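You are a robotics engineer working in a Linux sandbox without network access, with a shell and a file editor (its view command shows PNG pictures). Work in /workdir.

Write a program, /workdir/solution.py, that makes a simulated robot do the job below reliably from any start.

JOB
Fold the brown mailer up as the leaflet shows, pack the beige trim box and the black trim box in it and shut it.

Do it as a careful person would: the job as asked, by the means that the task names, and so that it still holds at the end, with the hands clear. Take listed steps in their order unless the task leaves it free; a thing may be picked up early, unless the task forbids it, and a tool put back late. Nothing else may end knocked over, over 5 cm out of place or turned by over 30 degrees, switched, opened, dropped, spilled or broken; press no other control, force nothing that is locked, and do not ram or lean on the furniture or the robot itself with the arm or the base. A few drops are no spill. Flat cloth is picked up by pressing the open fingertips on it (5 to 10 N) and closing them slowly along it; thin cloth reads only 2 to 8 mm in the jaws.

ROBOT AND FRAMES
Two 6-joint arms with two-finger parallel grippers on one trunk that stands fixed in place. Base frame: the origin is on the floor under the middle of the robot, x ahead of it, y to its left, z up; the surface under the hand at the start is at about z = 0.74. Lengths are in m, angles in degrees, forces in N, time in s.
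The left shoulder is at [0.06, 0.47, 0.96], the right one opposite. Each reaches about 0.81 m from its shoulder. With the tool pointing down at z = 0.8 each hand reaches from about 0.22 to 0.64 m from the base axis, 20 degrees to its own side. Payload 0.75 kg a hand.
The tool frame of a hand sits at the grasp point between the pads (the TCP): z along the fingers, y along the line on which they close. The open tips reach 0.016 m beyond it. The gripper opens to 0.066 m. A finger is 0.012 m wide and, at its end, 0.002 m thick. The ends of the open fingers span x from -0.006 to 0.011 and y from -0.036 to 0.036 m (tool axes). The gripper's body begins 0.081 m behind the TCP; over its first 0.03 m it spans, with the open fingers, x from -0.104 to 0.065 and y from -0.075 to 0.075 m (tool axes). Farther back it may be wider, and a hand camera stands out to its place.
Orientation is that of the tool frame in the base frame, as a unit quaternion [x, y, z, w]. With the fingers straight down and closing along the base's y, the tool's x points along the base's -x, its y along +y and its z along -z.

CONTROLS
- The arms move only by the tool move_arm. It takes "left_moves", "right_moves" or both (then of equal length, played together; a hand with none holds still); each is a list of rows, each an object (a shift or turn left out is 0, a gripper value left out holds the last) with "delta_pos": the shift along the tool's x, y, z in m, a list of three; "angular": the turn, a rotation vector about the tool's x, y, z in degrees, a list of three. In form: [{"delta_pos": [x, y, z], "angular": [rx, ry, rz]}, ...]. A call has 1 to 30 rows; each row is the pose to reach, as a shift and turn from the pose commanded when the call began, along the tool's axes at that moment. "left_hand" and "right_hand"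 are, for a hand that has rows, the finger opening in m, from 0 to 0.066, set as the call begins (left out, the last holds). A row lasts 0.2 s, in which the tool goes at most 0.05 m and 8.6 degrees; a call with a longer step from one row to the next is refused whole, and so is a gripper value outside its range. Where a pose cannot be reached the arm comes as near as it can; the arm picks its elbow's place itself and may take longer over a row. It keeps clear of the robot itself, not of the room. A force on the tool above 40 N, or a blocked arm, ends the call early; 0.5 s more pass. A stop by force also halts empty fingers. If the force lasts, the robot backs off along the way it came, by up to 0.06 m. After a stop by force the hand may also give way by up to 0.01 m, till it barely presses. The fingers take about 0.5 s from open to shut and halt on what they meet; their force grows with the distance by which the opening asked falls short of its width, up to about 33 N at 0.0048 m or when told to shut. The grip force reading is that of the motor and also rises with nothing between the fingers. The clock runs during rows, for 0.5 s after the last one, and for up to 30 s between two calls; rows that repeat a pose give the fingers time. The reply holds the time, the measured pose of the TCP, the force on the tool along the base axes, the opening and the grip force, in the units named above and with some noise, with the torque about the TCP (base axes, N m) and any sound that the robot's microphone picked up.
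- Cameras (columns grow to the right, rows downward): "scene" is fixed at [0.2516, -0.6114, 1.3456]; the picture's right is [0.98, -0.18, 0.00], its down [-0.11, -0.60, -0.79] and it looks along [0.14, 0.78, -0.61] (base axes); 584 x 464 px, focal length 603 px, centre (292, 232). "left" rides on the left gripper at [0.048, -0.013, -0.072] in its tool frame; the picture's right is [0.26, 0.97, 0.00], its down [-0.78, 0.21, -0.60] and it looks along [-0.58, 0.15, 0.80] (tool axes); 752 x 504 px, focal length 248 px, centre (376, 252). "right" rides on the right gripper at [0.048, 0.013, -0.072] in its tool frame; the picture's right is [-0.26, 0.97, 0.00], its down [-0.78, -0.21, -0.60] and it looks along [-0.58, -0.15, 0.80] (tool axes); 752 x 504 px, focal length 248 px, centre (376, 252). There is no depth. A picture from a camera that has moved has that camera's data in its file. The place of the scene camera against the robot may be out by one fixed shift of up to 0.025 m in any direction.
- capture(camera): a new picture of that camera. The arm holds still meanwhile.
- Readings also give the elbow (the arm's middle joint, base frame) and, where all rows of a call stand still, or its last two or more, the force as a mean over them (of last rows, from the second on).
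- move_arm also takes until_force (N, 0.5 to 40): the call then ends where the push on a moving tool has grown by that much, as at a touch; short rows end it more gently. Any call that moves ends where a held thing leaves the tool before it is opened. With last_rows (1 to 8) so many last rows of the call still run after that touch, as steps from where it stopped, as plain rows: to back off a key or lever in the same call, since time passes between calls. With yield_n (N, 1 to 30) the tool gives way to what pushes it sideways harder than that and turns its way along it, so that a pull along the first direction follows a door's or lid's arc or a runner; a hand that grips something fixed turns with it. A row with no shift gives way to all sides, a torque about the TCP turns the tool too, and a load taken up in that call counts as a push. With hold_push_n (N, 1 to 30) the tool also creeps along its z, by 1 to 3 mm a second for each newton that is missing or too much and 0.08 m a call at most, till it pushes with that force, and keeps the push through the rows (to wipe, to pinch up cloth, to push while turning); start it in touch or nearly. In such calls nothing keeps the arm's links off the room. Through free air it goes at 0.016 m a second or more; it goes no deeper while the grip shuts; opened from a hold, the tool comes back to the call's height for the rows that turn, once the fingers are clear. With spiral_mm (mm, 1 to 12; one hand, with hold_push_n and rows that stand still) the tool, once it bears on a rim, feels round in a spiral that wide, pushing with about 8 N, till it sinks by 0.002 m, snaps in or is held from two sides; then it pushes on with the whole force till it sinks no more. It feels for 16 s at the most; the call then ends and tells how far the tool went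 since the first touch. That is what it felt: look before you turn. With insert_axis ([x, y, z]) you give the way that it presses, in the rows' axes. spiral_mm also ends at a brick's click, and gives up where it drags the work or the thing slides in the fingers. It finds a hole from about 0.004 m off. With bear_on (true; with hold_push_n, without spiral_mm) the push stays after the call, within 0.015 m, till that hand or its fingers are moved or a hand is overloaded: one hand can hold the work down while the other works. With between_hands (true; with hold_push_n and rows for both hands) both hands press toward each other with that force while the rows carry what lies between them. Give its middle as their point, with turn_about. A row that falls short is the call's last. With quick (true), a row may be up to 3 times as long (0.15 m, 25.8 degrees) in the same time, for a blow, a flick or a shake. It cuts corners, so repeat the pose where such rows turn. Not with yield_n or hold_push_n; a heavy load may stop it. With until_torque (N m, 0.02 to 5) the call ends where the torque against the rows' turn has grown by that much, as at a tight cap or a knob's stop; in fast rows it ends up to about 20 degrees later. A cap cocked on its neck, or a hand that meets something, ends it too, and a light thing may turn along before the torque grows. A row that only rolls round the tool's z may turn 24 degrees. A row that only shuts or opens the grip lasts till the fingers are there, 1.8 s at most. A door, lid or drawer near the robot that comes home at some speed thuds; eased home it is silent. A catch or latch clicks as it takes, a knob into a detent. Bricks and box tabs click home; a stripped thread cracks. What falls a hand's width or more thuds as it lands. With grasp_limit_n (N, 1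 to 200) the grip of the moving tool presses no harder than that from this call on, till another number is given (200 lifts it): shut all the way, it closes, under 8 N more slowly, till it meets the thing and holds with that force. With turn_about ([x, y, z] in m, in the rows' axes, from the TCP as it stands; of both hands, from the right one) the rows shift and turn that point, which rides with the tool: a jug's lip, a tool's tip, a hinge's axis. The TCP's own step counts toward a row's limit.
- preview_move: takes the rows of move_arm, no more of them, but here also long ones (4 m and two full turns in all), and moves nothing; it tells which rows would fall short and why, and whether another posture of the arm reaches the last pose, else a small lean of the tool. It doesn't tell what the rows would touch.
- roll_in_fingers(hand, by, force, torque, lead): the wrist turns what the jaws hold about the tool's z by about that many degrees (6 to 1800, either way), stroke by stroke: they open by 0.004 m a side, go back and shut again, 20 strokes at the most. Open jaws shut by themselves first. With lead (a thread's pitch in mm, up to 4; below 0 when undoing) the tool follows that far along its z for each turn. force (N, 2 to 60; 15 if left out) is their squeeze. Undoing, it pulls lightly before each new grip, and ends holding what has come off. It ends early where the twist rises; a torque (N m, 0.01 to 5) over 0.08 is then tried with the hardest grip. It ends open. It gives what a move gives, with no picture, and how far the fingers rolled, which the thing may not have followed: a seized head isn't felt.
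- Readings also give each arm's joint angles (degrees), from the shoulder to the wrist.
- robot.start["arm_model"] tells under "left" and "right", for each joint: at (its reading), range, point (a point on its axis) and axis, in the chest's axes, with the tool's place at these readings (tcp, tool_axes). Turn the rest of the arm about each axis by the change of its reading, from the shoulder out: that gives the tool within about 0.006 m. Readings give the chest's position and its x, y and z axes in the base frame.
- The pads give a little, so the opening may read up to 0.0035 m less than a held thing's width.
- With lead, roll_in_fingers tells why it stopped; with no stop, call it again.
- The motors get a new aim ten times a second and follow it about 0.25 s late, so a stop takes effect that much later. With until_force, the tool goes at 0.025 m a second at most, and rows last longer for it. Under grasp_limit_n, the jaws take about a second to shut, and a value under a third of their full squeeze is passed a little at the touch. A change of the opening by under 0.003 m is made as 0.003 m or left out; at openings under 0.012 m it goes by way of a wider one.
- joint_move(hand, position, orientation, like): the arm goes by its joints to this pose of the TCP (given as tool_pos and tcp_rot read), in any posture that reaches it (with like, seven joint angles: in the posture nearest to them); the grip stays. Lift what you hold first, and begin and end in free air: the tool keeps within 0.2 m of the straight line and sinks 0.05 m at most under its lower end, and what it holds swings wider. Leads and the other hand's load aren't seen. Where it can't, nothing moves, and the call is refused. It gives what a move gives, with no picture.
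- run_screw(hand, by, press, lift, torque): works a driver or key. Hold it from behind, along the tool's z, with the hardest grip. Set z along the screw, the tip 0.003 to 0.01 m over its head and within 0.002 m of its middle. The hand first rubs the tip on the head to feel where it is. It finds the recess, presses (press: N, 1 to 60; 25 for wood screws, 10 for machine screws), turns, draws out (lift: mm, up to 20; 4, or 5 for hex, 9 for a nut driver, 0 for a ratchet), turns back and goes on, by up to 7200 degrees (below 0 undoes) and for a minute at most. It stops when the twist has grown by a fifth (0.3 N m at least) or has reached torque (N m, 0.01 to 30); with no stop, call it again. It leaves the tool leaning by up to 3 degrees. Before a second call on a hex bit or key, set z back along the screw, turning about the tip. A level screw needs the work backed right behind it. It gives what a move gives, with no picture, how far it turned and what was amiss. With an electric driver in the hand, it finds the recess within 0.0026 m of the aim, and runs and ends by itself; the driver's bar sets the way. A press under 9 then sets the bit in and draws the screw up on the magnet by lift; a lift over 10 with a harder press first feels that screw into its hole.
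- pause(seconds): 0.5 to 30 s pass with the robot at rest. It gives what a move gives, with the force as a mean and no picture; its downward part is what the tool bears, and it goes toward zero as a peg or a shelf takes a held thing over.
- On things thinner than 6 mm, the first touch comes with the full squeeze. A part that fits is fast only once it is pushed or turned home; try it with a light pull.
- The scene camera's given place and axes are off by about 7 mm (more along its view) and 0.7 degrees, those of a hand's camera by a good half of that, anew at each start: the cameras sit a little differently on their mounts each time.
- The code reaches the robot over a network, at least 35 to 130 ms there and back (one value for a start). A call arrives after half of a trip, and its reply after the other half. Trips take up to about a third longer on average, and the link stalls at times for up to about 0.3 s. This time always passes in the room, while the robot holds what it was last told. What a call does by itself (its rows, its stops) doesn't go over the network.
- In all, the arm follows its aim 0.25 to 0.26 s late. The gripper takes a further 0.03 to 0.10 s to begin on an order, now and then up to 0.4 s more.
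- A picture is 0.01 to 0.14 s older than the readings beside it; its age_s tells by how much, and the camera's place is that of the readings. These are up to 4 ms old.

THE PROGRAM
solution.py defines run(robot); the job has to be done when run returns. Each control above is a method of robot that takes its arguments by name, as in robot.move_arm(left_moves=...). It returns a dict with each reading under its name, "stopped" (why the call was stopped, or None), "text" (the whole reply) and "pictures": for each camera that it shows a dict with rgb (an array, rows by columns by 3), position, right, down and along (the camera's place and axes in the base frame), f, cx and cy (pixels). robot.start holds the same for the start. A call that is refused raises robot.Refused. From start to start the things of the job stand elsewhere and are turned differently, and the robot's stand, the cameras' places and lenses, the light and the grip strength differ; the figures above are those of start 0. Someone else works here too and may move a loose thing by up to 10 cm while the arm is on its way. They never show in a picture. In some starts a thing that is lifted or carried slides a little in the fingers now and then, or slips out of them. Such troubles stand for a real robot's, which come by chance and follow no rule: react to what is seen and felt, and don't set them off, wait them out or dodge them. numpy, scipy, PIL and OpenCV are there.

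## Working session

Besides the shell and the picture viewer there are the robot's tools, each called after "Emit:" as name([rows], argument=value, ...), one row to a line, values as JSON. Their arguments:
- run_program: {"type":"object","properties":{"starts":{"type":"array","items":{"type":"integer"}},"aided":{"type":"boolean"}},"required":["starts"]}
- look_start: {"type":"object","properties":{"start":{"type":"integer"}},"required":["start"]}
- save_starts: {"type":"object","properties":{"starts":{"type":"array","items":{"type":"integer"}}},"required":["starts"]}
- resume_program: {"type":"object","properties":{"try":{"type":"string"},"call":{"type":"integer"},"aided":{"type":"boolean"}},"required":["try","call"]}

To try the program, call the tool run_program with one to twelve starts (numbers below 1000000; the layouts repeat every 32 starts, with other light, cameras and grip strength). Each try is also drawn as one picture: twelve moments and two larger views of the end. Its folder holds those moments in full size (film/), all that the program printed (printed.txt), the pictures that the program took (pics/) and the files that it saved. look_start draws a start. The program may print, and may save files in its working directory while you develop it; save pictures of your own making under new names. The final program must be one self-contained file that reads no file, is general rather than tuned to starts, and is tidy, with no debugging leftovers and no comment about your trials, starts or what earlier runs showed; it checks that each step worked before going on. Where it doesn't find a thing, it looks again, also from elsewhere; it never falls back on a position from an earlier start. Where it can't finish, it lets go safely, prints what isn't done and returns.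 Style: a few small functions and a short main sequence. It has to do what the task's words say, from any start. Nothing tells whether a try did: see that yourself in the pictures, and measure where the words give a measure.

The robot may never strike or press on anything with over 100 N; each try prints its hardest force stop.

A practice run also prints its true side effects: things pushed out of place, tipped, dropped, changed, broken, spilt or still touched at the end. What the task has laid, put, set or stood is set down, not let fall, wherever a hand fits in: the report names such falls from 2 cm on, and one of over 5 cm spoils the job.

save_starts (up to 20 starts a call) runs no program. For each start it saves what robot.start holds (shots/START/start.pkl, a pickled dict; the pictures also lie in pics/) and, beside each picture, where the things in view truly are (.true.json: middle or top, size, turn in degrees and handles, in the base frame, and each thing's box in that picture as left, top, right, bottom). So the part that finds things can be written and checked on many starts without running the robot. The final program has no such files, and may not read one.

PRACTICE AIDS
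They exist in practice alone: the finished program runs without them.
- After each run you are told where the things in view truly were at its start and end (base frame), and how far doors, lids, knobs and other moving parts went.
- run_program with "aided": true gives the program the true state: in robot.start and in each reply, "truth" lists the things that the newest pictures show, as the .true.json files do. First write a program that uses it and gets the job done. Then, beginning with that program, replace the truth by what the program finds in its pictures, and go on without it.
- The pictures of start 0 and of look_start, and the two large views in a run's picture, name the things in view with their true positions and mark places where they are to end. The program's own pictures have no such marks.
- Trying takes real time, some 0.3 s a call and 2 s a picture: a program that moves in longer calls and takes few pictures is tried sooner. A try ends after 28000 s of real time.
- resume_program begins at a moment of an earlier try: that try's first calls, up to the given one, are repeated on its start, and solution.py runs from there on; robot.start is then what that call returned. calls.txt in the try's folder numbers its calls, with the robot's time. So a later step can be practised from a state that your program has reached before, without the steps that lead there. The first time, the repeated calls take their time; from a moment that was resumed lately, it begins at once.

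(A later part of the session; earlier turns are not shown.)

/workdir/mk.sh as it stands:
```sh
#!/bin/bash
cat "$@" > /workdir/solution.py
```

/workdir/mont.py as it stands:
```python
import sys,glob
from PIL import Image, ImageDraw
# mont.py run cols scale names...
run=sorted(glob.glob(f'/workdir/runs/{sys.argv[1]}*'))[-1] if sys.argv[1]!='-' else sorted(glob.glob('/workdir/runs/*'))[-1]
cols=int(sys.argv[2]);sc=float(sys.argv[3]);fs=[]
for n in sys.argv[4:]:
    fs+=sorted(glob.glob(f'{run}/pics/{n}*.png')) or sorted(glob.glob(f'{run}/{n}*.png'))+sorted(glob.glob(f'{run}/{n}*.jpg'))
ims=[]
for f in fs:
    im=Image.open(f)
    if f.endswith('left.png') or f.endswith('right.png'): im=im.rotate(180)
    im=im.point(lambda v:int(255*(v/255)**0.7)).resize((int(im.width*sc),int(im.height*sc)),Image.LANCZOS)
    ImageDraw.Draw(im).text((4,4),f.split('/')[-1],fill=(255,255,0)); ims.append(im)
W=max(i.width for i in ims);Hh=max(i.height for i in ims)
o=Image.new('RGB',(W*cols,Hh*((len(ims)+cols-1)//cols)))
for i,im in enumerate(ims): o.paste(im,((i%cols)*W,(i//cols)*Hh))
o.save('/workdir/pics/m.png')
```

View /workdir/pics/m.png

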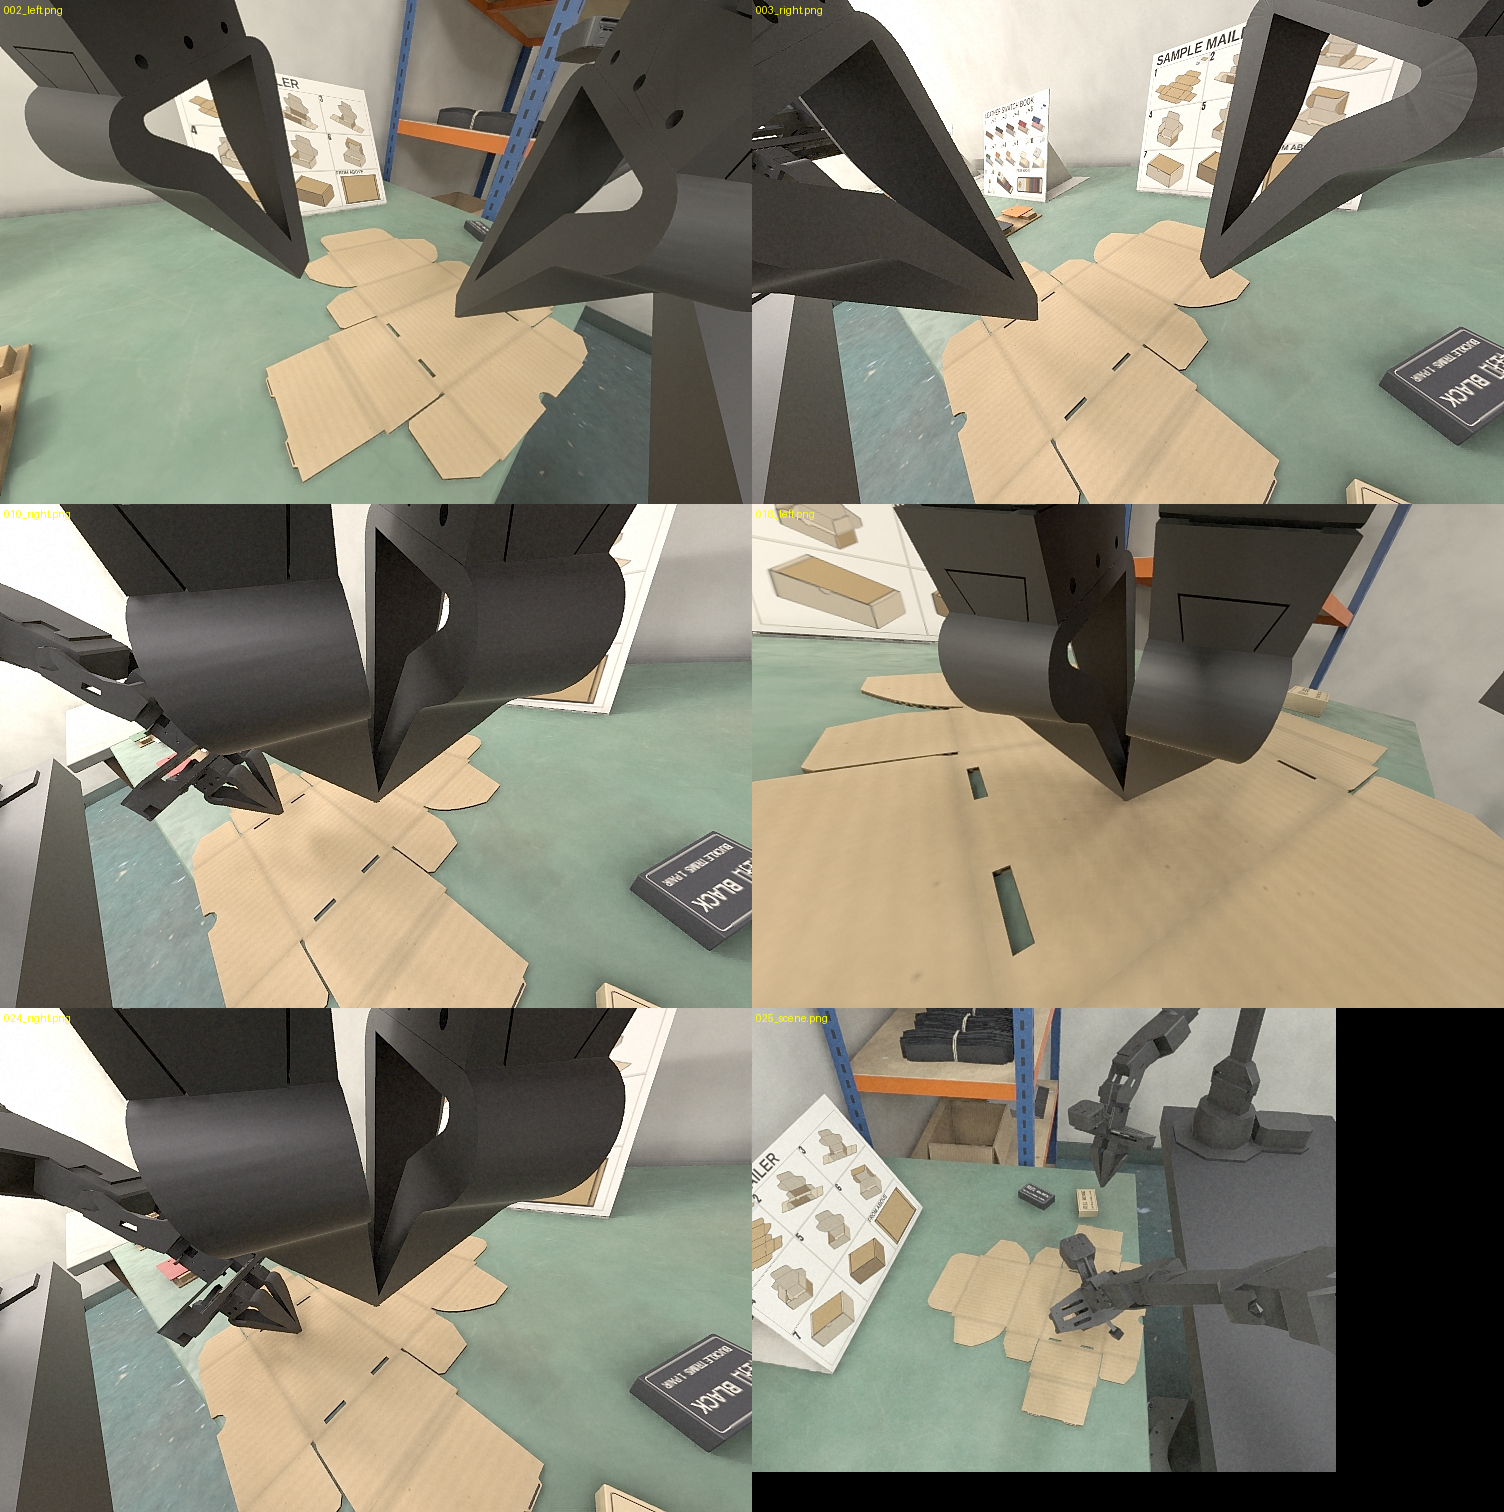

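```bash
cd /workdir; cat > dev/base.py <<'E'
import numpy as np, pickle, cv2
from scipy.spatial.transform import Rotation as Rot, Slerp
np.set_printoptions(suppress=True,precision=4,linewidth=200)
H=('left','right')
_f=open('out.txt','w')
def log(*a): print(*a,file=_f,flush=True)
def pose(r,h): return np.array(r[h+'_tool_pos']), Rot.from_quat(r[h+'_tcp_rot'])
def tool(z,y):
    z=np.array(z,float);z/=np.linalg.norm(z);y=np.array(y,float);y=y-z*(y@z);y/=np.linalg.norm(y)
    return Rot.from_matrix(np.c_[np.cross(y,z),y,z])
def cs(a): return np.cos(np.radians(a)),np.sin(np.radians(a))
TIP=np.array([0.0025,0,0.016])
class A:
    def __init__(s,robot):
        s.robot=robot; s.r=robot.start; s.log=[]; s.moves=[]
        s.cmd={h:pose(s.r,h) for h in H}; s.off={h:TIP for h in H}
        s.T={}; s.upd(s.r)
    def upd(s,r):
        s.now={}
        for t in r.get('truth',[]):
            s.T[t['name']]=t; s.now[t['name']]=t
    def ang(s):
        return ' '.join(f"{''.join(w[0] for w in k.split()[2:]) if k.split()[-1]!='wing' else k.split()[2][0]+'W'}={t['now']:.1f}" for k,t in sorted(s.now.items()) if 'now' in t and abs(t['now'])>0.25)+' M=%s %s t%s'%(s.T['brown mailer']['centre'],s.T['brown mailer']['yaw'],s.T['brown mailer']['tilt'])
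    def cap(s,c,tag=''):
        r=s.robot.capture(camera=c); s.upd(r); s.log.append(dict(tag=tag,cam=c,pic=r['pictures'][c],r={k:v for k,v in s.r.items() if k!='pictures'},truth=r.get('truth')))
        log('  cap',c,tag,s.ang()); return r['pictures'][c]
    def save(s): pickle.dump((s.log,s.moves),open('log.pkl','wb'))
    def pause(s,t):
        s.r=s.robot.pause(seconds=t); s.upd(s.r); log('pause',t,s.ang())
    def path(s,paths,step=0.03,astep=7,hands={},tag='',**kw):
        n=len(next(iter(paths.values()))); rows={h:[] for h in paths}
        prev={h:(s.ctip(h),s.cmd[h][1]) for h in paths}
        for i in range(n):
            tg={h:(np.array(paths[h][i][0],float),paths[h][i][1]) for h in paths}
            k=int(max(max(1,np.ceil(np.linalg.norm(tg[h][0]-prev[h][0])/step-1e-6),np.ceil((prev[h][1].inv()*tg[h][1]).magnitude()/np.radians(astep)-1e-6)) for h in paths))
            for h in paths:
                rv=(prev[h][1].inv()*tg[h][1]).as_rotvec()
                for j in range(1,k+1):
                    R=prev[h][1]*Rot.from_rotvec(rv*j/k)
                    rows[h].append((prev[h][0]+(tg[h][0]-prev[h][0])*j/k-R.apply(s.off[h]),R))
            prev=tg
        N=len(next(iter(rows.values())))
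        for i in range(0,N,30):
            a={}
            for h in paths:
                p0,R0=s.cmd[h]
                a[h+'_moves']=[dict(delta_pos=list(R0.inv().apply(p-p0)),angular=list((R0.inv()*R).as_rotvec(degrees=True))) for p,R in rows[h][i:i+30]]
                if h in hands: a[h+'_hand']=hands[h]
            s.r=s.robot.move_arm(**a,**kw); s.upd(s.r)
            extra=[l for l in s.r['text'].split('\n') if not any(l.startswith(p) for p in ('t:','left_','right_','chest','left joints','right joints'))]
            for h in paths:
                p,R=rows[h][i:i+30][-1]; s.cmd[h]=(p,R)
                q,Q=pose(s.r,h)
                s.moves.append(dict(h=h,cmd=(p,R.as_quat()),r={k:v for k,v in s.r.items() if k not in('pictures','truth')},kw=kw))
                log(tag,h[0],np.round(s.tip(h)*1000,1),'err',np.round((q-p)*1000,1),np.round((Q*R.inv()).as_rotvec(degrees=True),1),'F',s.r[h+'_wrist_force'],'o',s.r[h+'_opening'],extra or '',s.ang())
                if s.r['stopped'] or 'short' in s.r['text']: s.cmd[h]=(q,Q)
            if s.r['stopped']: break
        return s.r
    def go(s,h,p,R=None,hand=None,**kw):
        return s.path({h:[(p,s.cmd[h][1] if R is None else R)]},hands={} if hand is None else {h:hand},**kw)
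    def tip(s,h):
        q,Q=pose(s.r,h); return q+Q.apply(s.off[h])
    def ctip(s,h):
        q,Q=s.cmd[h]; return q+Q.apply(s.off[h])
    def frame(s):
        m=s.T['brown mailer']; R=Rot.from_euler('z',m['yaw'],degrees=True); c=np.array(m['centre'][:2]+[0.74])
        return (lambda u,v,w:c+R.apply(np.array([u,v,w])/1000)),(lambda u,v,w:R.apply([u,v,w]))
E
cat > dev/e2.py <<'E'
def run(robot):
    a=A(robot); P,D=a.frame()
    RL=tool(D(0.6,0.2,-1),D(0,1,0))
    c,s=cs(30); RR=tool(D(-s,0,-c),D(-c,0,s))
    a.off['right']=np.array([0.0025,-0.033,0.016])
    a.path({'left':[(P(-60,0,100),RL)],'right':[(P(232,0,100),RR)]},hands={'left':0.0,'right':0.066})
    a.go('left',P(-60,0,15)); a.go('left',P(-60,0,-15),step=0.005)
    a.cap('scene'); P,D=a.frame()
    a.go('right',P(232,0,15)); a.go('right',P(232,0,-6),step=0.005); a.cap('right')
    for u in (222,214,206): a.go('right',P(u,0,-4),step=0.004)
    a.cap('right')
    for an in (3,6,10,20,30,45):
        c,s=cs(an); a.go('right',P(88+118*c,0,118*s),step=0.005)
    a.cap('right'); a.cap('scene')
    def arc(a0,a1,r): return [(P(88+r*cs(x)[0],0,r*cs(x)[1]),RR) for x in np.linspace(a0,a1,int(abs(a1-a0)/5)+2)]
    a.path({'right':arc(45,10,140)}); a.pause(2); a.pause(10)
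    a.cap('scene'); a.cap('right')
    a.save()
E
./mk.sh dev/base.py dev/e2.py
cat > o.sh <<'E'
#!/bin/bash
d=$(ls -d /workdir/runs/* | tail -1); cat $d/out.txt | tail -${1:-200}; tail -5 $d/printed.txt
E
chmod +x o.sh
```

```text
(no output)
```

Emit:
run_program(starts=[18], aided=true)

```text
start 18: the program ran to its end; ended at 38 s after 24 calls; force stops 0; side effects: ml box is still touched; picture: runs/005_start18/film.png
truly, at the start (base frame, m): brown mailer middle [0.35, 0.003, 0.741], turned -99.0 degrees; trim box middle [0.355, -0.294, 0.75], turned -82.0 degrees; brown mailer inside top [0.354, 0.003, 0.743], turned -99.0 degrees; trim box middle [0.471, -0.305, 0.75], turned 148.0 degrees; brown mailer front wall middle [0.265, 0.017, 0.741], turned to 0.0 degrees (shut 90.0, open 0.0); brown mailer back wall middle [0.434, -0.01, 0.741], turned to -0.0 degrees (shut 90.0, open 0.0); brown mailer left outer wall middle [0.368, 0.122, 0.741], turned to -0.0 degrees (shut 90.0, open 0.0); brown mailer right outer wall middle [0.331, -0.115, 0.741], turned to -0.0 degrees (shut 90.0, open 0.0); brown mailer left front ear middle [0.283, 0.124, 0.741], turned to -0.0 degrees (shut 90.0, open 0.0); brown mailer left back ear middle [0.449, 0.098, 0.741], turned to 0.0 degrees (shut 90.0, open 0.0); brown mailer right front ear middle [0.25, -0.091, 0.741], turned to -0.0 degrees (shut 90.0, open 0.0); brown mailer right back ear middle [0.416, -0.117, 0.741], turned to 0.0 degrees (shut 90.0, open 0.0); brown mailer left wall top middle [0.373, 0.156, 0.741], turned to 0.0 degrees (shut 90.0, open 0.0); brown mailer right wall top middle [0.326, -0.15, 0.741], turned to 0.0 degrees (shut 90.0, open 0.0); brown mailer lid middle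 [0.517, -0.023, 0.741], turned to -0.0 degrees (shut 90.0, open 0.0); brown mailer left inner wall middle [0.379, 0.19, 0.741], turned to 0.0 degrees (shut 90.0, open 0.0)
truly, at the end (base frame, m): brown mailer middle [0.355, -0.005, 0.741], turned -99.0 degrees; trim box middle [0.355, -0.294, 0.75], turned -82.0 degrees; brown mailer inside top [0.359, -0.006, 0.743], turned -99.0 degrees; trim box middle [0.471, -0.305, 0.75], turned 148.0 degrees; brown mailer right inner wall middle [0.327, -0.192, 0.741], turned to 0.0 degrees (shut 90.0, open 0.0); brown mailer left outer wall middle [0.373, 0.113, 0.742], turned to 0.0 degrees (shut 90.0, open 0.0); brown mailer right wall top middle [0.332, -0.158, 0.742], turned to -0.0 degrees (shut 90.0, open 0.0); brown mailer left front ear middle [0.288, 0.115, 0.742], turned to 0.0 degrees (shut 90.0, open 0.0); brown mailer front wall middle [0.271, 0.008, 0.742], turned to 0.0 degrees (shut 90.0, open 0.0); brown mailer left wall top middle [0.379, 0.148, 0.742], turned to -0.0 degrees (shut 90.0, open 0.0); brown mailer right outer wall middle [0.337, -0.124, 0.742], turned to 0.0 degrees (shut 90.0, open 0.0); brown mailer left back ear middle [0.455, 0.09, 0.742], turned to 0.0 degrees (shut 90.0, open 0.0); brown mailer back wall middle [0.44, -0.018, 0.741], turned to 0.0 degrees (shut 90.0, open 0.0); brown mailer right back ear middle [0.422, -0.125, 0.742], turned to 0.0 degrees (shut 90.0, open 0.0); brown mailer left inner wall middle [0.384, 0.182, 0.742], turned to -0.0 degrees (shut 90.0, open 0.0); brown mailer right front ear middle [0.256, -0.1, 0.742], turned to 0.0 degrees (shut 90.0, open 0.0)
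truly, parts that move: brown mailer front wall turns from 90 (shut) to 0 (open) degrees: 0 at the start, 0 to 0 on the way, 0 at the end; brown mailer back wall turns from 90 (shut) to 0 (open) degrees: -0 at the start, -0 to -0 on the way, 0 at the end; brown mailer left outer wall turns from 90 (shut) to 0 (open) degrees: -0 at the start, -0 to -0 on the way, 0 at the end; brown mailer right outer wall turns from 90 (shut) to 0 (open) degrees: -0 at the start, -0 to 0.1 on the way, 0 at the end; brown mailer left front ear turns from 90 (shut) to 0 (open) degrees: -0 at the start, -0 to -0 on the way, 0 at the end; brown mailer left back ear turns from 90 (shut) to 0 (open) degrees: 0 at the start, 0 to 0 on the way, 0 at the end; brown mailer right front ear turns from 90 (shut) to 0 (open) degrees: -0 at the start, -0 to -0 on the way, 0 at the end; brown mailer right back ear turns from 90 (shut) to 0 (open) degrees: 0 at the start, 0 to 0 on the way, 0 at the end
```

```bash
cd /workdir; ./o.sh; python3 mont.py - 3 0.7 0[0-9][1-9] 0[1-9]0
```

```text
 l [359.9  58.8 849.3] err [ 0.4 -3.3  9.2] [-0.9 -0.7 -0.1] F [0.3, -0.5, 3.5] o 0.0   M=[0.35, 0.003, 0.741] -99.0 t0
 r [ 318.2 -227.4  845.3] err [ 4.  -1.2  5.3] [-0.1 -0.8  0.1] F [1.3, 0.1, 2.8] o 0.066   M=[0.35, 0.003, 0.741] -99.0 t0
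 l [360.5  57.2 763.6] err [ 1.1 -4.8  8.5] [-0.9 -0.5 -0.4] F [0.6, -1.8, 3.6] o 0.0   M=[0.35, 0.003, 0.741] -99.0 t0
 l [365.4  51.  750.3] err [  5.8 -10.6  25. ] [-2.5 -1.1  0. ] F [-9.1, 11.0, 24.0] o 0.0   M=[0.354, -0.004, 0.741] -99.0 t0
  cap scene   M=[0.354, -0.004, 0.741] -99.0 t0
 r [ 321.5 -230.3  761.1] err [3.2 2.7 6.3] [ 0.4 -0.9  0.3] F [0.3, 1.6, 3.5] o 0.066   M=[0.354, -0.004, 0.741] -99.0 t0
 r [ 319.8 -231.9  737.2] err [1.9 1.2 3.2] [ 0.1 -0.4 -0.1] F [-1.7, -1.3, 4.4] o 0.066   M=[0.355, -0.004, 0.741] -99.0 t0
  cap right   M=[0.355, -0.004, 0.741] -99.0 t0
 r [ 322.1 -225.1  738.4] err [ 2.6 -1.9  2.4] [ 0.1 -0.5 -0.2] F [-4.5, -3.6, 2.5] o 0.066   M=[0.355, -0.004, 0.741] -99.0 t0
 r [ 322.4 -218.   738.1] err [ 1.7 -2.7  2.1] [ 0.1 -0.4 -0.1] F [-3.9, -3.7, 3.2] o 0.066   M=[0.355, -0.004, 0.741] -99.0 t0
 r [ 324.1 -210.1  737.7] err [ 2.2 -2.7  1.7] [ 0.1 -0.4 -0.2] F [-4.1, -4.1, 2.9] o 0.066   M=[0.355, -0.004, 0.741] -99.0 t0
  cap right   M=[0.355, -0.004, 0.741] -99.0 t0
 r [ 322.3 -211.   742.2] err [ 0.7 -3.3 -4.2] [-0.7  0.3 -0.2] F [1.0, 0.8, -5.9] o 0.066   M=[0.355, -0.004, 0.741] -99.0 t0
 r [ 322.6 -210.9  746.8] err [ 0.9 -3.7 -5.8] [-0.7  0.3 -0.2] F [1.3, 1.7, -5.1] o 0.066   M=[0.355, -0.005, 0.741] -99.0 t0
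 r [ 321.7 -209.9  755.6] err [-0.1 -3.8 -5.1] [-0.7  0.3 -0.2] F [1.0, 0.9, -5.9] o 0.066   M=[0.355, -0.005, 0.741] -99.0 t0
 r [ 321.8 -205.2  774.4] err [-0.8 -4.4 -6.3] [-0.8  0.4 -0.2] F [-0.2, -0.5, -5.7] o 0.066   M=[0.355, -0.005, 0.741] -99.0 t0
 r [ 323.  -196.2  793.5] err [-0.9 -4.  -5.9] [-0.8  0.4 -0.2] F [0.3, 0.5, -5.8] o 0.066   M=[0.355, -0.005, 0.741] -99.0 t0
 r [ 325.3 -178.8  816. ] err [-1.6 -5.  -7.8] [-0.9  0.5 -0. ] F [0.0, -0.6, -5.5] o 0.066   M=[0.355, -0.005, 0.741] -99.0 t0
  cap right   M=[0.355, -0.005, 0.741] -99.0 t0
  cap scene   M=[0.355, -0.005, 0.741] -99.0 t0
 r [ 321.3 -223.5  769.7] err [2.  3.4 5.6] [ 0.4 -0.9  0.2] F [1.1, 1.9, 3.2] o 0.066   M=[0.355, -0.005, 0.741] -99.0 t0
pause 2  M=[0.355, -0.005, 0.741] -99.0 t0
pause 10  M=[0.355, -0.005, 0.741] -99.0 t0
  cap scene   M=[0.355, -0.005, 0.741] -99.0 t0
  cap right   M=[0.355, -0.005, 0.741] -99.0 t0
```

View /workdir/pics/m.png

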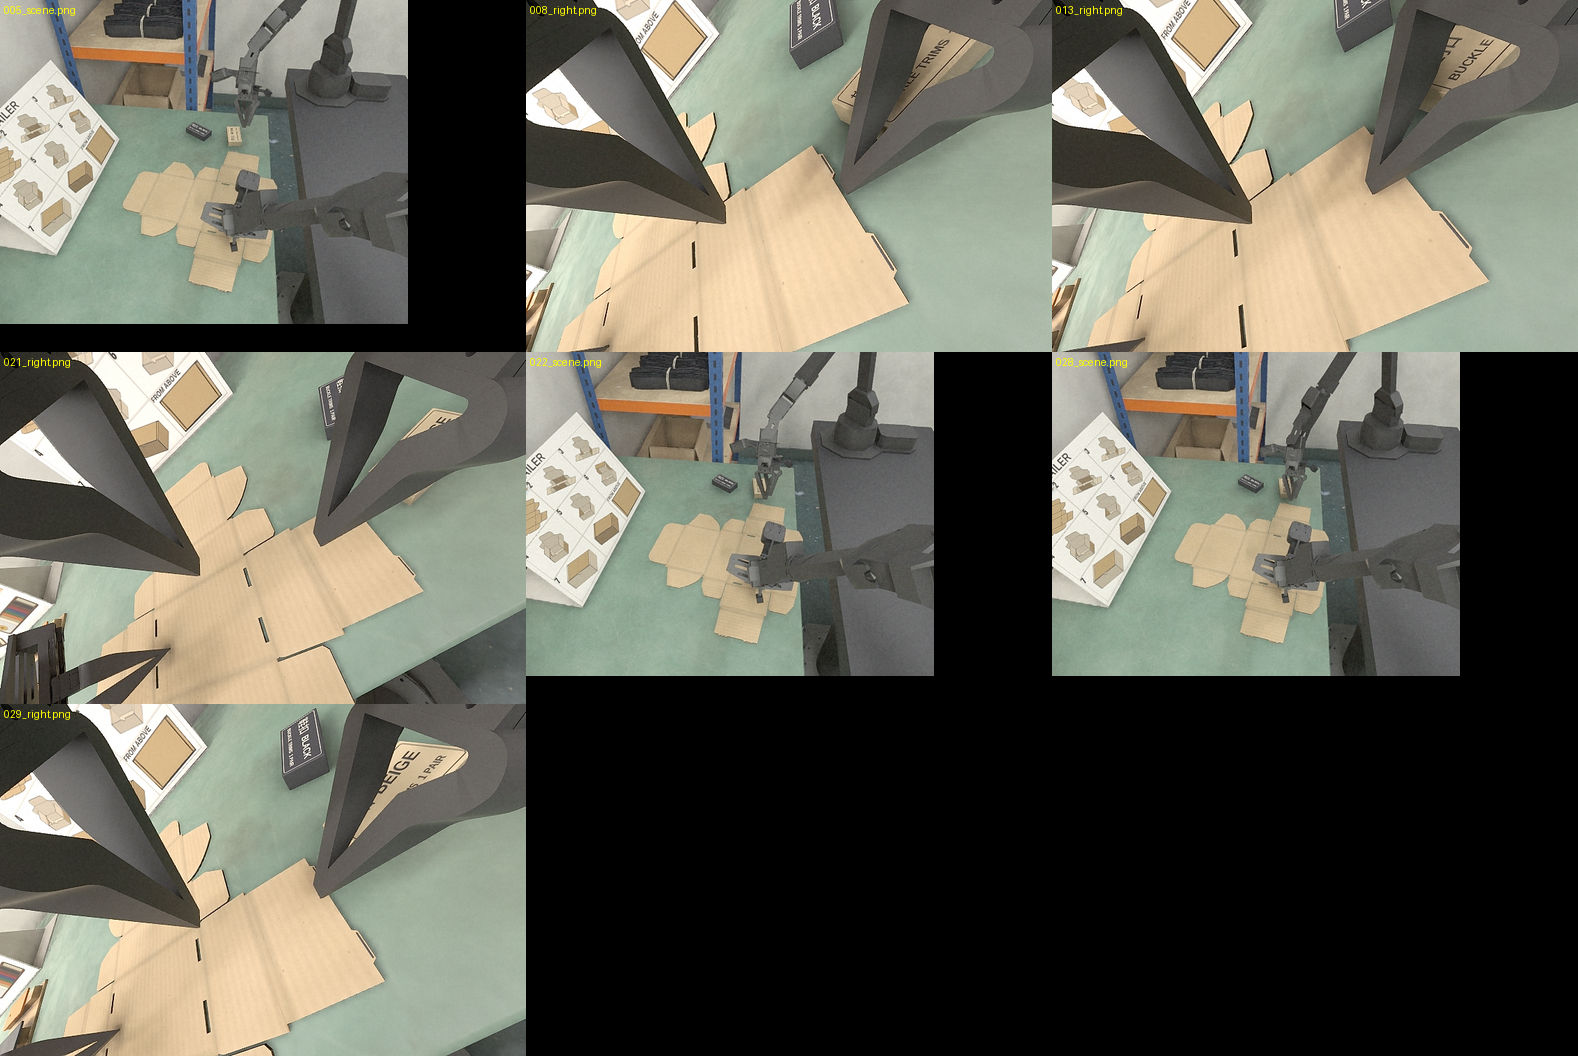

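```bash
cd /workdir; cat > dev/trk0.py <<'E'
# flat-blank camera fit (development)
import numpy as np, cv2, pickle, json
from scipy.spatial.transform import Rotation as Rot
from scipy.ndimage import map_coordinates
TH=2.6
HALF=[(0,279),(50,279),(58.5,277.3),(66,272.4),(70.8,265.3),(72.5,257),(72.5,221.7),(77,221.7),(77,215),(130,196),(130,166),(122,153),(112,140.5),(101,130),(89,122.5),(77,119),(77,117),(85,117),(85,115),(108,114),(133.5,99.5),(133.5,59),(131,57),(88,57),(88,55),(151,55),(151,51.5),(217.5,48),(217.5,39),(221,37),(221,20),(217.5,18)]
HALF+= [(u,-v) for u,v in HALF[:16:-1]]+[(85,-116.5),(9.5,-116.5),(8.2,-111.7),(4.7,-108.3),(0,-107)]
OUT=np.array(HALF+[(-u,v) for u,v in HALF[-2:0:-1]],float)  # clockwise
def samples(poly,step=4,minlen=5):
    P=[];N=[]
    for a,b in zip(poly,np.roll(poly,-1,0)):
        L=np.linalg.norm(b-a)
        if L<minlen: continue
        t=(b-a)/L; n=np.array([-t[1],t[0]]); k=max(1,int(L/step))
        for s in (np.arange(k)+.5)/k: P.append(a+(b-a)*s);N.append(n)
    return np.array(P),np.array(N)
SP,SN=samples(OUT)
ok=~((abs(SP[:,0])>86)&(abs(SP[:,0])<135)&(abs(abs(SP[:,1])-56)<2.5)); SP,SN=SP[ok],SN[ok]
def cardness(rgb):
    f=rgb.astype('f4')+4
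    return cv2.GaussianBlur((f[...,0]-f[...,1]),(0,0),0.7), f
def proj(P,R,c,pic):
    q=(P-c)@R
    return np.stack([pic['f']*q[:,0]/q[:,2]+pic['cx']-.5,pic['f']*q[:,1]/q[:,2]+pic['cy']-.5],1),q[:,2]
def cam(pic):
    R=np.c_[pic['right'],pic['down'],pic['along']]; return Rot.from_matrix(R).as_matrix(),np.array(pic['position'])*1000
def fit(pic,M,yaw,ranges=(40,25,12,6,3,2),draw=None,sig=(12,5)):
    Rm=Rot.from_euler('z',yaw,degrees=True).as_matrix(); R0,c0=cam(pic); R0=Rm.T@R0; c0=Rm.T@(c0-np.array([M[0]*1000,M[1]*1000,740]))
    R,c=R0.copy(),c0.copy(); g,f=cardness(pic['rgb']); lum=f.mean(2); ch=g/cv2.GaussianBlur(lum,(0,0),.7)
    dark=cv2.dilate((lum<0.35*np.median(lum[ch>0.12])).astype('u1'),np.ones((1,1)))
    Hh,W=lum.shape
    for rg in ranges:
      for it in range(2):
        facing=((c[:2]-SP)*SN).sum(1)>0
        P=np.c_[SP,np.where(facing,0,TH)]
        x,d=proj(P,R,c,pic); x2,_=proj(P+np.c_[-SN[:,1],SN[:,0],0*d],R,c,pic); x3,_=proj(P+np.c_[SN,0*d],R,c,pic)
        t=x2-x; n=np.c_[t[:,1],-t[:,0]]; n/=np.linalg.norm(n,axis=1)[:,None]; n*=np.sign(((x3-x)*n).sum(1))[:,None]
        s=np.arange(-rg-3,rg+3.1,0.5); X=x[:,None]+s[None,:,None]*n[:,None]
        pr=map_coordinates(g,[X[...,1],X[...,0]],order=1,mode='nearest'); dk=map_coordinates(dark,[X[...,1],X[...,0]],order=0,mode='constant',cval=1)
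        pc=map_coordinates(ch,[X[...,1],X[...,0]],order=1,mode='nearest')
        gr=pr[:,4:-8]-pr[:,8:-4]; gr=gr*((dk[:,:-12]+dk[:,12:])==0)*(pc[:,:-12]>0.08)*(pc[:,12:]<0.02); ss=s[6:-6]
        k=np.argmax(gr*np.exp(-0.5*(ss/rg)**2),1); i=np.arange(len(k)); kk=np.clip(k,1,len(ss)-2)
        a,b,cc=gr[i,kk-1],gr[i,kk],gr[i,kk+1]; sub=np.clip(0.5*(a-cc)/np.minimum(a-2*b+cc,-1e-6),-1,1)*0.5
        off=ss[kk]+sub; good=(gr[i,k]>8)&(d>20)&(x[:,0]>3)&(x[:,0]<W-3)&(x[:,1]>3)&(x[:,1]<Hh-3)
        if good.sum()<15: return None
        tgt=(x+off[:,None]*n)[good]; nn=n[good]; Pg=P[good]
        for gn in range(4):
            def res(dx):
                Rr=Rot.from_rotvec(dx[3:]).as_matrix()@R; cc=c+dx[:3]
                return ((proj(Pg,Rr,cc,pic)[0]-tgt)*nn).sum(1),np.r_[(cc-c0)/sig[0],Rot.from_matrix(Rr@R0.T).as_rotvec(degrees=True)/sig[1]]
            r,p=res(np.zeros(6)); e=np.diag([.01]*3+[1e-4]*3); J=np.array([(np.concatenate(res(v))-np.r_[r,p])/v.sum() for v in e]).T
            sc=max(0.5,rg/5); w=np.r_[1/(1+(r/sc)**2)/sc**2/4,np.ones(6)]
            Hs=J.T@(w[:,None]*J); dx=-np.linalg.solve(Hs,J.T@(w*np.r_[r,p])); R=Rot.from_rotvec(dx[3:]).as_matrix()@R; c=c+dx[:3]
    if draw:
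        im=pic['rgb'].copy(); im=cv2.resize(im,None,fx=2,fy=2)
        for q,gd in zip(x,good):
            if np.all(np.abs(q)<2000): cv2.circle(im,tuple(int(v*2+.5) for v in q),1,(255,0,0) if gd else (0,0,255),-1)
        cv2.imwrite(draw,im[...,::-1])
    return dict(R=R,c=c,R0=R0,c0=c0,Rm=Rm,n=int((abs(r)<1).sum()),rms=np.median(abs(r)),sd=np.sqrt(np.diag(np.linalg.inv(Hs))),res=r,good=good,depth=d[good])
E
cat > t1.py <<'E'
import sys; sys.path.insert(0,'dev')
from trk0 import *
np.set_printoptions(suppress=True,precision=1,linewidth=200)
import glob
for run in ('004','005'):
  L=pickle.load(open(glob.glob(f'runs/{run}*/log.pkl')[0],'rb'))
  if isinstance(L,tuple): L=L[0]
  for i,e in enumerate(L):
    m=[t for t in e['truth'] if t['name']=='brown mailer'][0]
    F=fit(e['pic'],m['centre'],m['yaw'],draw=f'pics/f{run}_{i}.png')
    if F is None: print(i,'none'); continue
    h=e['cam']; dR=F['Rm']@F['R']@F['R0'].T@F['Rm'].T; dc=F['Rm']@(F['c']-F['c0']); s=''
    if h!='scene':
        Q=Rot.from_quat(e['r'][h+'_tcp_rot']); tip=np.array(e['r'][h+'_tool_pos'])*1000+Q.apply([2.5,0,16]); c0=np.array(e['pic']['position'])*1000
        s=f"tip err {dc+dR@(tip-c0)-(tip-c0)} rot(tool) {Q.inv().apply(Rot.from_matrix(dR).as_rotvec(degrees=True))} q {e['r'][h+'_joint angles']}"
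    print(i,h,F['n'],round(F['rms'],2),dc,Rot.from_matrix(dR).as_rotvec(degrees=True),s)
E
python3 t1.py
```

```text
0 left 287 0.15 [-6.9 -1.8 -0.2] [ 1.3 -3.1 -1.9] tip err [-5.5 -2.1  1.3] rot(tool) [-2.2 -0.6  3.1] q [39.8, -1.6, 0.0, 124.5, 16.5, 36.1, -25.8]
1 right 235 0.19 [ 7.1 -5.  -2.1] [ 0.9  5.1 -2.6] tip err [ 3.9 -6.3 -5.8] rot(tool) [-3.1  2.1  4.3] q [46.2, 3.3, 0.0, 117.5, 10.7, 36.2, -14.7]
2 scene 327 0.18 [ 6.8  2.  -4.2] [-0.3  0.2 -0.1] 
3 left 248 0.15 [-6.8 -1.1 -0.8] [ 1.2 -3.1 -2. ] tip err [-5.4 -1.6  0.7] rot(tool) [-2.1 -0.6  3.2] q [39.7, -1.7, 0.0, 124.9, 17.2, 35.9, -26.7]
4 right 214 0.16 [ 7.  -5.4 -2.3] [ 0.9  5.  -2.5] tip err [ 3.8 -6.6 -5.8] rot(tool) [-3.2  2.   4.3] q [46.4, 3.4, 0.0, 117.8, 10.9, 35.7, -15.3]
5 left 121 0.19 [-11.4  -3.5  -1. ] [ 0.2 -2.8 -2.6] tip err [-10.9  -5.6   1.4] rot(tool) [-1.1 -1.3  3.4] q [53.5, 33.3, 0.0, 99.7, 10.4, 23.6, -9.0]
6 right 183 0.16 [ 7.3 -5.4 -2.2] [ 0.9  5.1 -2.5] tip err [ 4.  -6.5 -5.8] rot(tool) [-3.2  2.   4.3] q [46.4, 3.4, 0.0, 117.8, 10.9, 35.8, -15.3]
7 left 100 0.18 [-11.   -3.   -1.1] [ 0.  -2.8 -2.7] tip err [-10.8  -5.5   1.4] rot(tool) [-0.9 -1.4  3.5] q [53.5, 36.2, 0.0, 99.4, 11.6, 20.8, -10.2]
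8 left 98 0.16 [-11.3  -2.9  -1.1] [ 0.  -2.8 -2.8] tip err [-11.2  -5.4   1.4] rot(tool) [-0.9 -1.4  3.5] q [53.5, 37.5, 0.0, 99.3, 12.3, 19.7, -11.0]
9 left 93 0.19 [-11.1  -2.3  -1. ] [-0.  -2.8 -3. ] tip err [-11.4  -5.1   1.5] rot(tool) [-0.6 -1.4  3.7] q [53.5, 38.3, 0.0, 98.5, 13.5, 17.7, -12.2]
10 right 172 0.22 [ 6.1 -4.7 -2.4] [ 1.   5.1 -2.8] tip err [ 3.1 -6.  -5.8] rot(tool) [-3.2  1.9  4.6] q [46.4, 3.5, 0.0, 117.9, 10.9, 35.8, -15.3]
11 scene 327 0.21 [ 9.   3.2 -5.3] [-0.4  0.2 -0.3] 
12 left 119 0.22 [-10.5  -3.3  -1. ] [ 0.1 -2.8 -2.8] tip err [-10.3  -5.7   1.4] rot(tool) [-1.  -1.4  3.6] q [53.5, 35.1, 0.0, 99.1, 10.8, 22.7, -9.7]
13 left 97 0.18 [-11.3  -2.3  -1. ] [-0.1 -2.8 -2.9] tip err [-11.4  -4.9   1.5] rot(tool) [-0.8 -1.4  3.6] q [53.5, 37.4, 0.0, 99.2, 11.9, 20.1, -10.6]
14 left 92 0.16 [-11.   -1.8  -1.1] [-0.  -2.8 -3.1] tip err [-11.3  -4.7   1.5] rot(tool) [-0.7 -1.4  3.8] q [53.6, 38.7, 0.0, 97.1, 11.2, 19.7, -9.7]
15 right 116 0.26 [ 8.7 -2.6 -2. ] [ 1.4  5.2 -3.5] tip err [ 6.4 -4.2 -5.3] rot(tool) [-3.1  1.7  5.4] q [46.8, 21.1, 0.0, 123.4, 28.5, 13.2, -33.9]
16 left 92 0.15 [-10.9  -2.7  -1. ] [-0.1 -2.8 -3.1] tip err [-11.2  -5.6   1.6] rot(tool) [-0.7 -1.5  3.8] q [53.6, 38.8, 0.0, 96.9, 11.2, 19.7, -9.7]
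17 right 103 0.17 [ 8.3  1.6 -1.4] [ 2.5  4.6 -3.5] tip err [ 6.9  1.2 -3. ] rot(tool) [-3.2  0.4  5.4] q [46.8, 27.1, 0.0, 123.4, 53.4, 8.2, -59.0]
0 scene 340 0.22 [ 8.7  2.1 -4.4] [-0.3  0.2 -0.4] 
1 right 168 0.27 [14.   3.9  2.6] [ 4.5  2.6 -3.8] tip err [11.9  7.2  2.5] rot(tool) [-4.   0.9  4.9] q [32.6, 22.8, 0.0, 132.8, 82.5, 22.1, -36.2]
2 right 164 0.26 [13.4  3.6  3.2] [ 4.3  3.1 -3.6] tip err [10.6  6.8  2.5] rot(tool) [-3.7  1.4  5. ] q [35.7, 24.1, 0.0, 129.4, 79.3, 21.0, -29.7]
3 right 193 0.23 [ 9.  -0.6  1.4] [ 2.7  4.4 -2.7] tip err [ 3.5  1.3 -1. ] rot(tool) [-2.   2.9  4.6] q [40.0, 13.6, 0.0, 122.8, 43.4, 27.9, 13.1]
4 scene 342 0.19 [ 9.6  2.5 -4.4] [-0.4  0.2 -0.4] 
5 scene 342 0.19 [ 8.6  2.8 -4.9] [-0.4  0.2 -0.4] 
6 right 191 0.25 [11.4  2.9  2.7] [ 4.1  3.4 -3.3] tip err [8.1 5.9 1.8] rot(tool) [-3.5  1.7  4.9] q [33.7, 17.2, 0.0, 132.2, 68.9, 23.1, -20.7]
```

```bash
cd /workdir; cat > dev/kin0.py <<'E'
import numpy as np
from scipy.spatial.transform import Rotation as Rot
def rx(a): c,s=np.cos(a),np.sin(a); return np.array([[1,0,0],[0,c,-s],[0,s,c]])
def ry(a): c,s=np.cos(a),np.sin(a); return np.array([[c,0,s],[0,1,0],[-s,0,c]])
def rz(a): c,s=np.cos(a),np.sin(a); return np.array([[c,-s,0],[s,c,0],[0,0,1]])
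def fk(h,q,full=False):
    s=-1 if h=='left' else 1; q=np.radians(q)
    sh=np.array([60,-470*s,960.]); R1=rz(s*q[0]); R2=R1@ry(q[1]); el=sh+R2@[59.55,0,300]
    R3=R2@ry(q[2]); wr=el+R3@[0,0,300]; R4=R3@rz(s*q[3]); R5=R4@ry(q[4]); R6=R5@rz(s*q[5]); p=wr+R6@[0,0,199.7]
    if full: return p,R6,np.array([sh,sh,el,wr,wr,wr]),np.array([[0,0,s],R1[:,1],R1[:,1],s*R3[:,2],R4[:,1],s*R5[:,2]])
    return p,R6
def ik(h,p,R,flip=False):
    s=-1 if h=='left' else 1
    w=p-199.7*R[:,2]-np.array([60,-470*s,960.]); a=np.arctan2(w[1],w[0]); r=np.hypot(w[0],w[1]); d=np.hypot(r,w[2]); L=np.hypot(59.55,300)
    if d>L+300: return None
    o=np.arctan2(59.55,300); q2=np.arctan2(r,w[2])-np.arccos((L*L+d*d-9e4)/(2*L*d))-o; q3=np.pi-np.arccos((L*L+9e4-d*d)/(600*L))+o
    M=(rz(a)@ry(q2+q3)).T@R; q5=np.arccos(np.clip(M[2,2],-1,1)); q4=np.arctan2(M[1,2],M[0,2]); q6=np.arctan2(M[2,1],-M[2,0])
    if flip: q5=-q5; q4-=np.pi*np.sign(q4); q6-=np.pi*np.sign(q6)
    return np.degrees([s*a,q2,q3,s*q4,q5,s*q6])
def jq(r,h): return np.delete(r[h+'_joint angles'],2)
E
cat > t2.py <<'E'
import sys; sys.path.insert(0,'dev')
from kin0 import *
import pickle,glob
np.set_printoptions(suppress=True,precision=2,linewidth=200)
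L,M=pickle.load(open(glob.glob('runs/005*/log.pkl')[0],'rb'))
for m in M:
    h=m['h'];r=m['r'];q=jq(r,h);p,R,pts,ax=fk(h,q,True)
    P=np.array(r[h+'_tool_pos'])*1000; Q=Rot.from_quat(r[h+'_tcp_rot']).as_matrix()
    qc=ik(h,m['cmd'][0]*1000,Rot.from_quat(m['cmd'][1]).as_matrix())
    tau=(ax*(np.cross(p-pts,r[h+'_wrist_force'])/1000+r[h+'_torque'])).sum(1)
    print(h[0],P-p,Rot.from_matrix(Q@R.T).as_rotvec(degrees=True),'dq',q-qc,'tau',tau)
E
python3 t2.py
cat > dev/e3.py <<'E'
def run(robot):
    a=A(robot); P,D=a.frame(); rng=np.random.default_rng(1); c=P(0,0,0)
    park={'left':[0.27,0.36,0.98],'right':[0.25,-0.3,0.98]}; dn=tool([0,0,-1],[0,1,0])
    a.path({h:[(park[h],dn)] for h in H},hands={'left':0.066,'right':0.066})
    for h in H:
        s=1 if h=='left' else -1; n=0
        while n<22:
            p=c+[rng.uniform(-0.04,0.1),s*rng.uniform(-0.05,0.17),rng.uniform(0.06,0.16)]
            z=np.array([rng.uniform(-0.3,0.6),-s*rng.uniform(-0.3,0.7),-1]); R=tool(z,[0,1,0])*Rot.from_euler('z',s*rng.uniform(-20,130),degrees=True)
            q=ik(h,p*1000,R.as_matrix())
            if q is None or q[4]<15 or abs(q[3])>100 or abs(q[5])>160 or q[2]<30: continue
            a.go(h,p,R); a.cap(h); n+=1
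            if n%5==0:
                for sg in (1,-1):
                    a.go(h,p+sg*0.012,R*Rot.from_rotvec([.1*sg,.1*sg,.1*sg])); a.go(h,p,R); a.cap(h)
        a.go(h,park[h],dn)
    a.save()
E
./mk.sh dev/kin0.py dev/base.py dev/e3.py
```

```text
l [-0.28 -0.26  0.17] [-0.09  0.05 -0.03] dq [ 0.21 -0.92 -0.19 -0.12 -0.04  0.27] tau [-0.03 -1.88 -1.43  0.2  -0.36  0.01]
r [ 0.07 -0.46 -0.37] [-0.06 -0.01 -0.06] dq [-0.32 -0.66 -0.56 -1.24  0.42  0.67] tau [-0.33 -1.03 -1.15  0.14 -0.26  0.03]
l [-0.47 -0.16  0.04] [-0.08  0.02  0.03] dq [ 0.11 -0.74 -0.42  0.02  0.39 -0.11] tau [ 0.29 -2.05 -1.64  0.29 -0.03  0.05]
l [ 0.06 -0.17  0.21] [-0.05  0.07 -0.07] dq [ 0.11 -2.56 -0.43  0.31  0.62  0.38] tau [ 0.42 -9.27 -0.91  0.18  1.48  0.03]
r [ 0.16 -0.04 -0.22] [ 0.05 -0.06 -0.02] dq [ 0.15 -0.92 -0.39 -1.19  0.07  1.01] tau [ 0.37 -1.41 -1.18  0.24  0.33  0.02]
r [-0.03 -0.11 -0.12] [-0.06 -0.05 -0.12] dq [ 0.05 -0.5  -0.2  -0.72 -0.04  0.82] tau [ 0.08 -1.14  0.15  0.02  0.4   0.05]
r [ 0.72 -0.09  0.42] [ 0.01 -0.16 -0.08] dq [-0.38 -0.4   0.13 -0.22 -0.02 -0.13] tau [ 0.29  0.18  2.06 -0.32  0.49 -0.01]
r [-0.15  0.06 -0.05] [ 0.02  0.05 -0.04] dq [-0.47 -0.51  0.33  0.12 -0.07 -0.6 ] tau [ 0.15 -0.2   1.69 -0.27  0.46 -0.04]
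r [ 0.51 -0.23 -0.18] [ 0.04 -0.04 -0.12] dq [-0.43 -0.44  0.27 -0.02 -0.04 -0.36] tau [ 0.14 -0.03  1.91 -0.34  0.44 -0.07]
r [0.11 0.32 0.04] [ 0.    0.06 -0.14] dq [-0.35  0.57 -0.02 -0.67 -0.24  0.24] tau [-0.09  1.93  0.59 -0.15 -0.48 -0.05]
r [-0.06 -0.5  -0.59] [-0.04  0.12 -0.09] dq [-0.31  0.78 -0.08 -0.11 -0.34 -0.29] tau [ 0.07  1.52  0.13 -0.07 -0.37 -0.04]
r [ 0.04 -0.24  0.18] [ 0.03 -0.03 -0.08] dq [-0.26  0.69  0.1  -0.27 -0.31 -0.05] tau [-0.11  1.94  0.63 -0.11 -0.42  0.  ]
r [ 0.16 -0.38 -0.31] [-0.08  0.07 -0.07] dq [-0.24  0.67  0.33 -0.01 -0.38 -0.36] tau [-0.14  2.17  1.45 -0.26 -0.22 -0.02]
r [0.31 0.37 0.19] [ 0.09 -0.03 -0.08] dq [-0.21  0.57  0.36 -0.66 -0.25  0.32] tau [ 0.01  2.11  1.17 -0.21 -0.16 -0.02]
r [0.14 0.25 0.3 ] [ 0.   -0.03  0.08] dq [-0.28  0.66  0.7  -0.1  -0.39 -0.31] tau [-0.16  2.19  1.59 -0.33  0.02 -0.05]
r [0.43 0.   0.09] [ 0.05 -0.11 -0.13] dq [ 0.37 -0.76 -0.28 -0.6  -0.05  0.59] tau [ 0.23 -1.41 -1.48  0.3   0.19  0.04]
```

Emit:
run_program(starts=[18], aided=true)

```text
start 18: the program ran to its end; ended at 154 s after 139 calls; force stops 0; side effects: none; picture: runs/006_start18/film.png
truly, at the start (base frame, m): brown mailer middle [0.35, 0.003, 0.741], turned -99.0 degrees; trim box middle [0.355, -0.294, 0.75], turned -82.0 degrees; brown mailer inside top [0.354, 0.003, 0.743], turned -99.0 degrees; trim box middle [0.471, -0.305, 0.75], turned 148.0 degrees; brown mailer front wall middle [0.265, 0.017, 0.741], turned to 0.0 degrees (shut 90.0, open 0.0); brown mailer back wall middle [0.434, -0.01, 0.741], turned to -0.0 degrees (shut 90.0, open 0.0); brown mailer left outer wall middle [0.368, 0.122, 0.741], turned to -0.0 degrees (shut 90.0, open 0.0); brown mailer right outer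 wall middle [0.331, -0.115, 0.741], turned to -0.0 degrees (shut 90.0, open 0.0); brown mailer left front ear middle [0.283, 0.124, 0.741], turned to -0.0 degrees (shut 90.0, open 0.0); brown mailer left back ear middle [0.449, 0.098, 0.741], turned to 0.0 degrees (shut 90.0, open 0.0); brown mailer right front ear middle [0.25, -0.091, 0.741], turned to -0.0 degrees (shut 90.0, open 0.0); brown mailer right back ear middle [0.416, -0.117, 0.741], turned to 0.0 degrees (shut 90.0, open 0.0); brown mailer left wall top middle [0.373, 0.156, 0.741], turned to 0.0 degrees (shut 90.0, open 0.0); brown mailer right wall top middle [0.326, -0.15, 0.741], turned to 0.0 degrees (shut 90.0, open 0.0); brown mailer lid middle [0.517, -0.023, 0.741], turned to -0.0 degrees (shut 90.0, open 0.0); brown mailer left inner wall middle [0.379, 0.19, 0.741], turned to 0.0 degrees (shut 90.0, open 0.0)
truly, at the end (base frame, m): brown mailer middle [0.35, 0.003, 0.741], turned -99.0 degrees; trim box middle [0.355, -0.294, 0.75], turned -82.0 degrees; brown mailer inside top [0.354, 0.003, 0.743], turned -99.0 degrees; trim box middle [0.471, -0.305, 0.75], turned 148.0 degrees; brown mailer right inner wall middle [0.32, -0.183, 0.741], turned to 0.0 degrees (shut 90.0, open 0.0); brown mailer right wall top middle [0.326, -0.15, 0.741], turned to 0.0 degrees (shut 90.0, open 0.0); swatch rest middle [0.44, 0.44, 0.748], turned -90.0 degrees; brown mailer left inner wall middle [0.379, 0.19, 0.741], turned to 0.0 degrees (shut 90.0, open 0.0); leather swatch middle [0.479, 0.44, 0.758], turned -90.0 degrees; brown mailer right outer wall middle [0.331, -0.115, 0.741], turned to -0.0 degrees (shut 90.0, open 0.0); brown mailer right front ear middle [0.25, -0.091, 0.741], turned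 to -0.0 degrees (shut 90.0, open 0.0); brown mailer left wall top middle [0.373, 0.156, 0.741], turned to 0.0 degrees (shut 90.0, open 0.0); brown mailer left front ear middle [0.283, 0.124, 0.741], turned to -0.0 degrees (shut 90.0, open 0.0); brown mailer right back ear middle [0.416, -0.117, 0.741], turned to 0.0 degrees (shut 90.0, open 0.0); brown mailer left outer wall middle [0.368, 0.122, 0.741], turned to -0.0 degrees (shut 90.0, open 0.0); leather swatch middle [0.557, 0.44, 0.758], turned -90.0 degrees
truly, parts that move: brown mailer front wall turns from 90 (shut) to 0 (open) degrees: 0 at the start, 0 to 0 on the way, 0 at the end; brown mailer back wall turns from 90 (shut) to 0 (open) degrees: -0 at the start, -0 to -0 on the way, -0 at the end; brown mailer left outer wall turns from 90 (shut) to 0 (open) degrees: -0 at the start, -0 to -0 on the way, -0 at the end; brown mailer right outer wall turns from 90 (shut) to 0 (open) degrees: -0 at the start, -0 to -0 on the way, -0 at the end; brown mailer left front ear turns from 90 (shut) to 0 (open) degrees: -0 at the start, -0 to -0 on the way, -0 at the end; brown mailer left back ear turns from 90 (shut) to 0 (open) degrees: 0 at the start, 0 to 0 on the way, 0 at the end; brown mailer right front ear turns from 90 (shut) to 0 (open) degrees: -0 at the start, -0 to -0 on the way, -0 at the end; brown mailer right back ear turns from 90 (shut) to 0 (open) degrees: 0 at the start, 0 to 0 on the way, 0 at the end
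```

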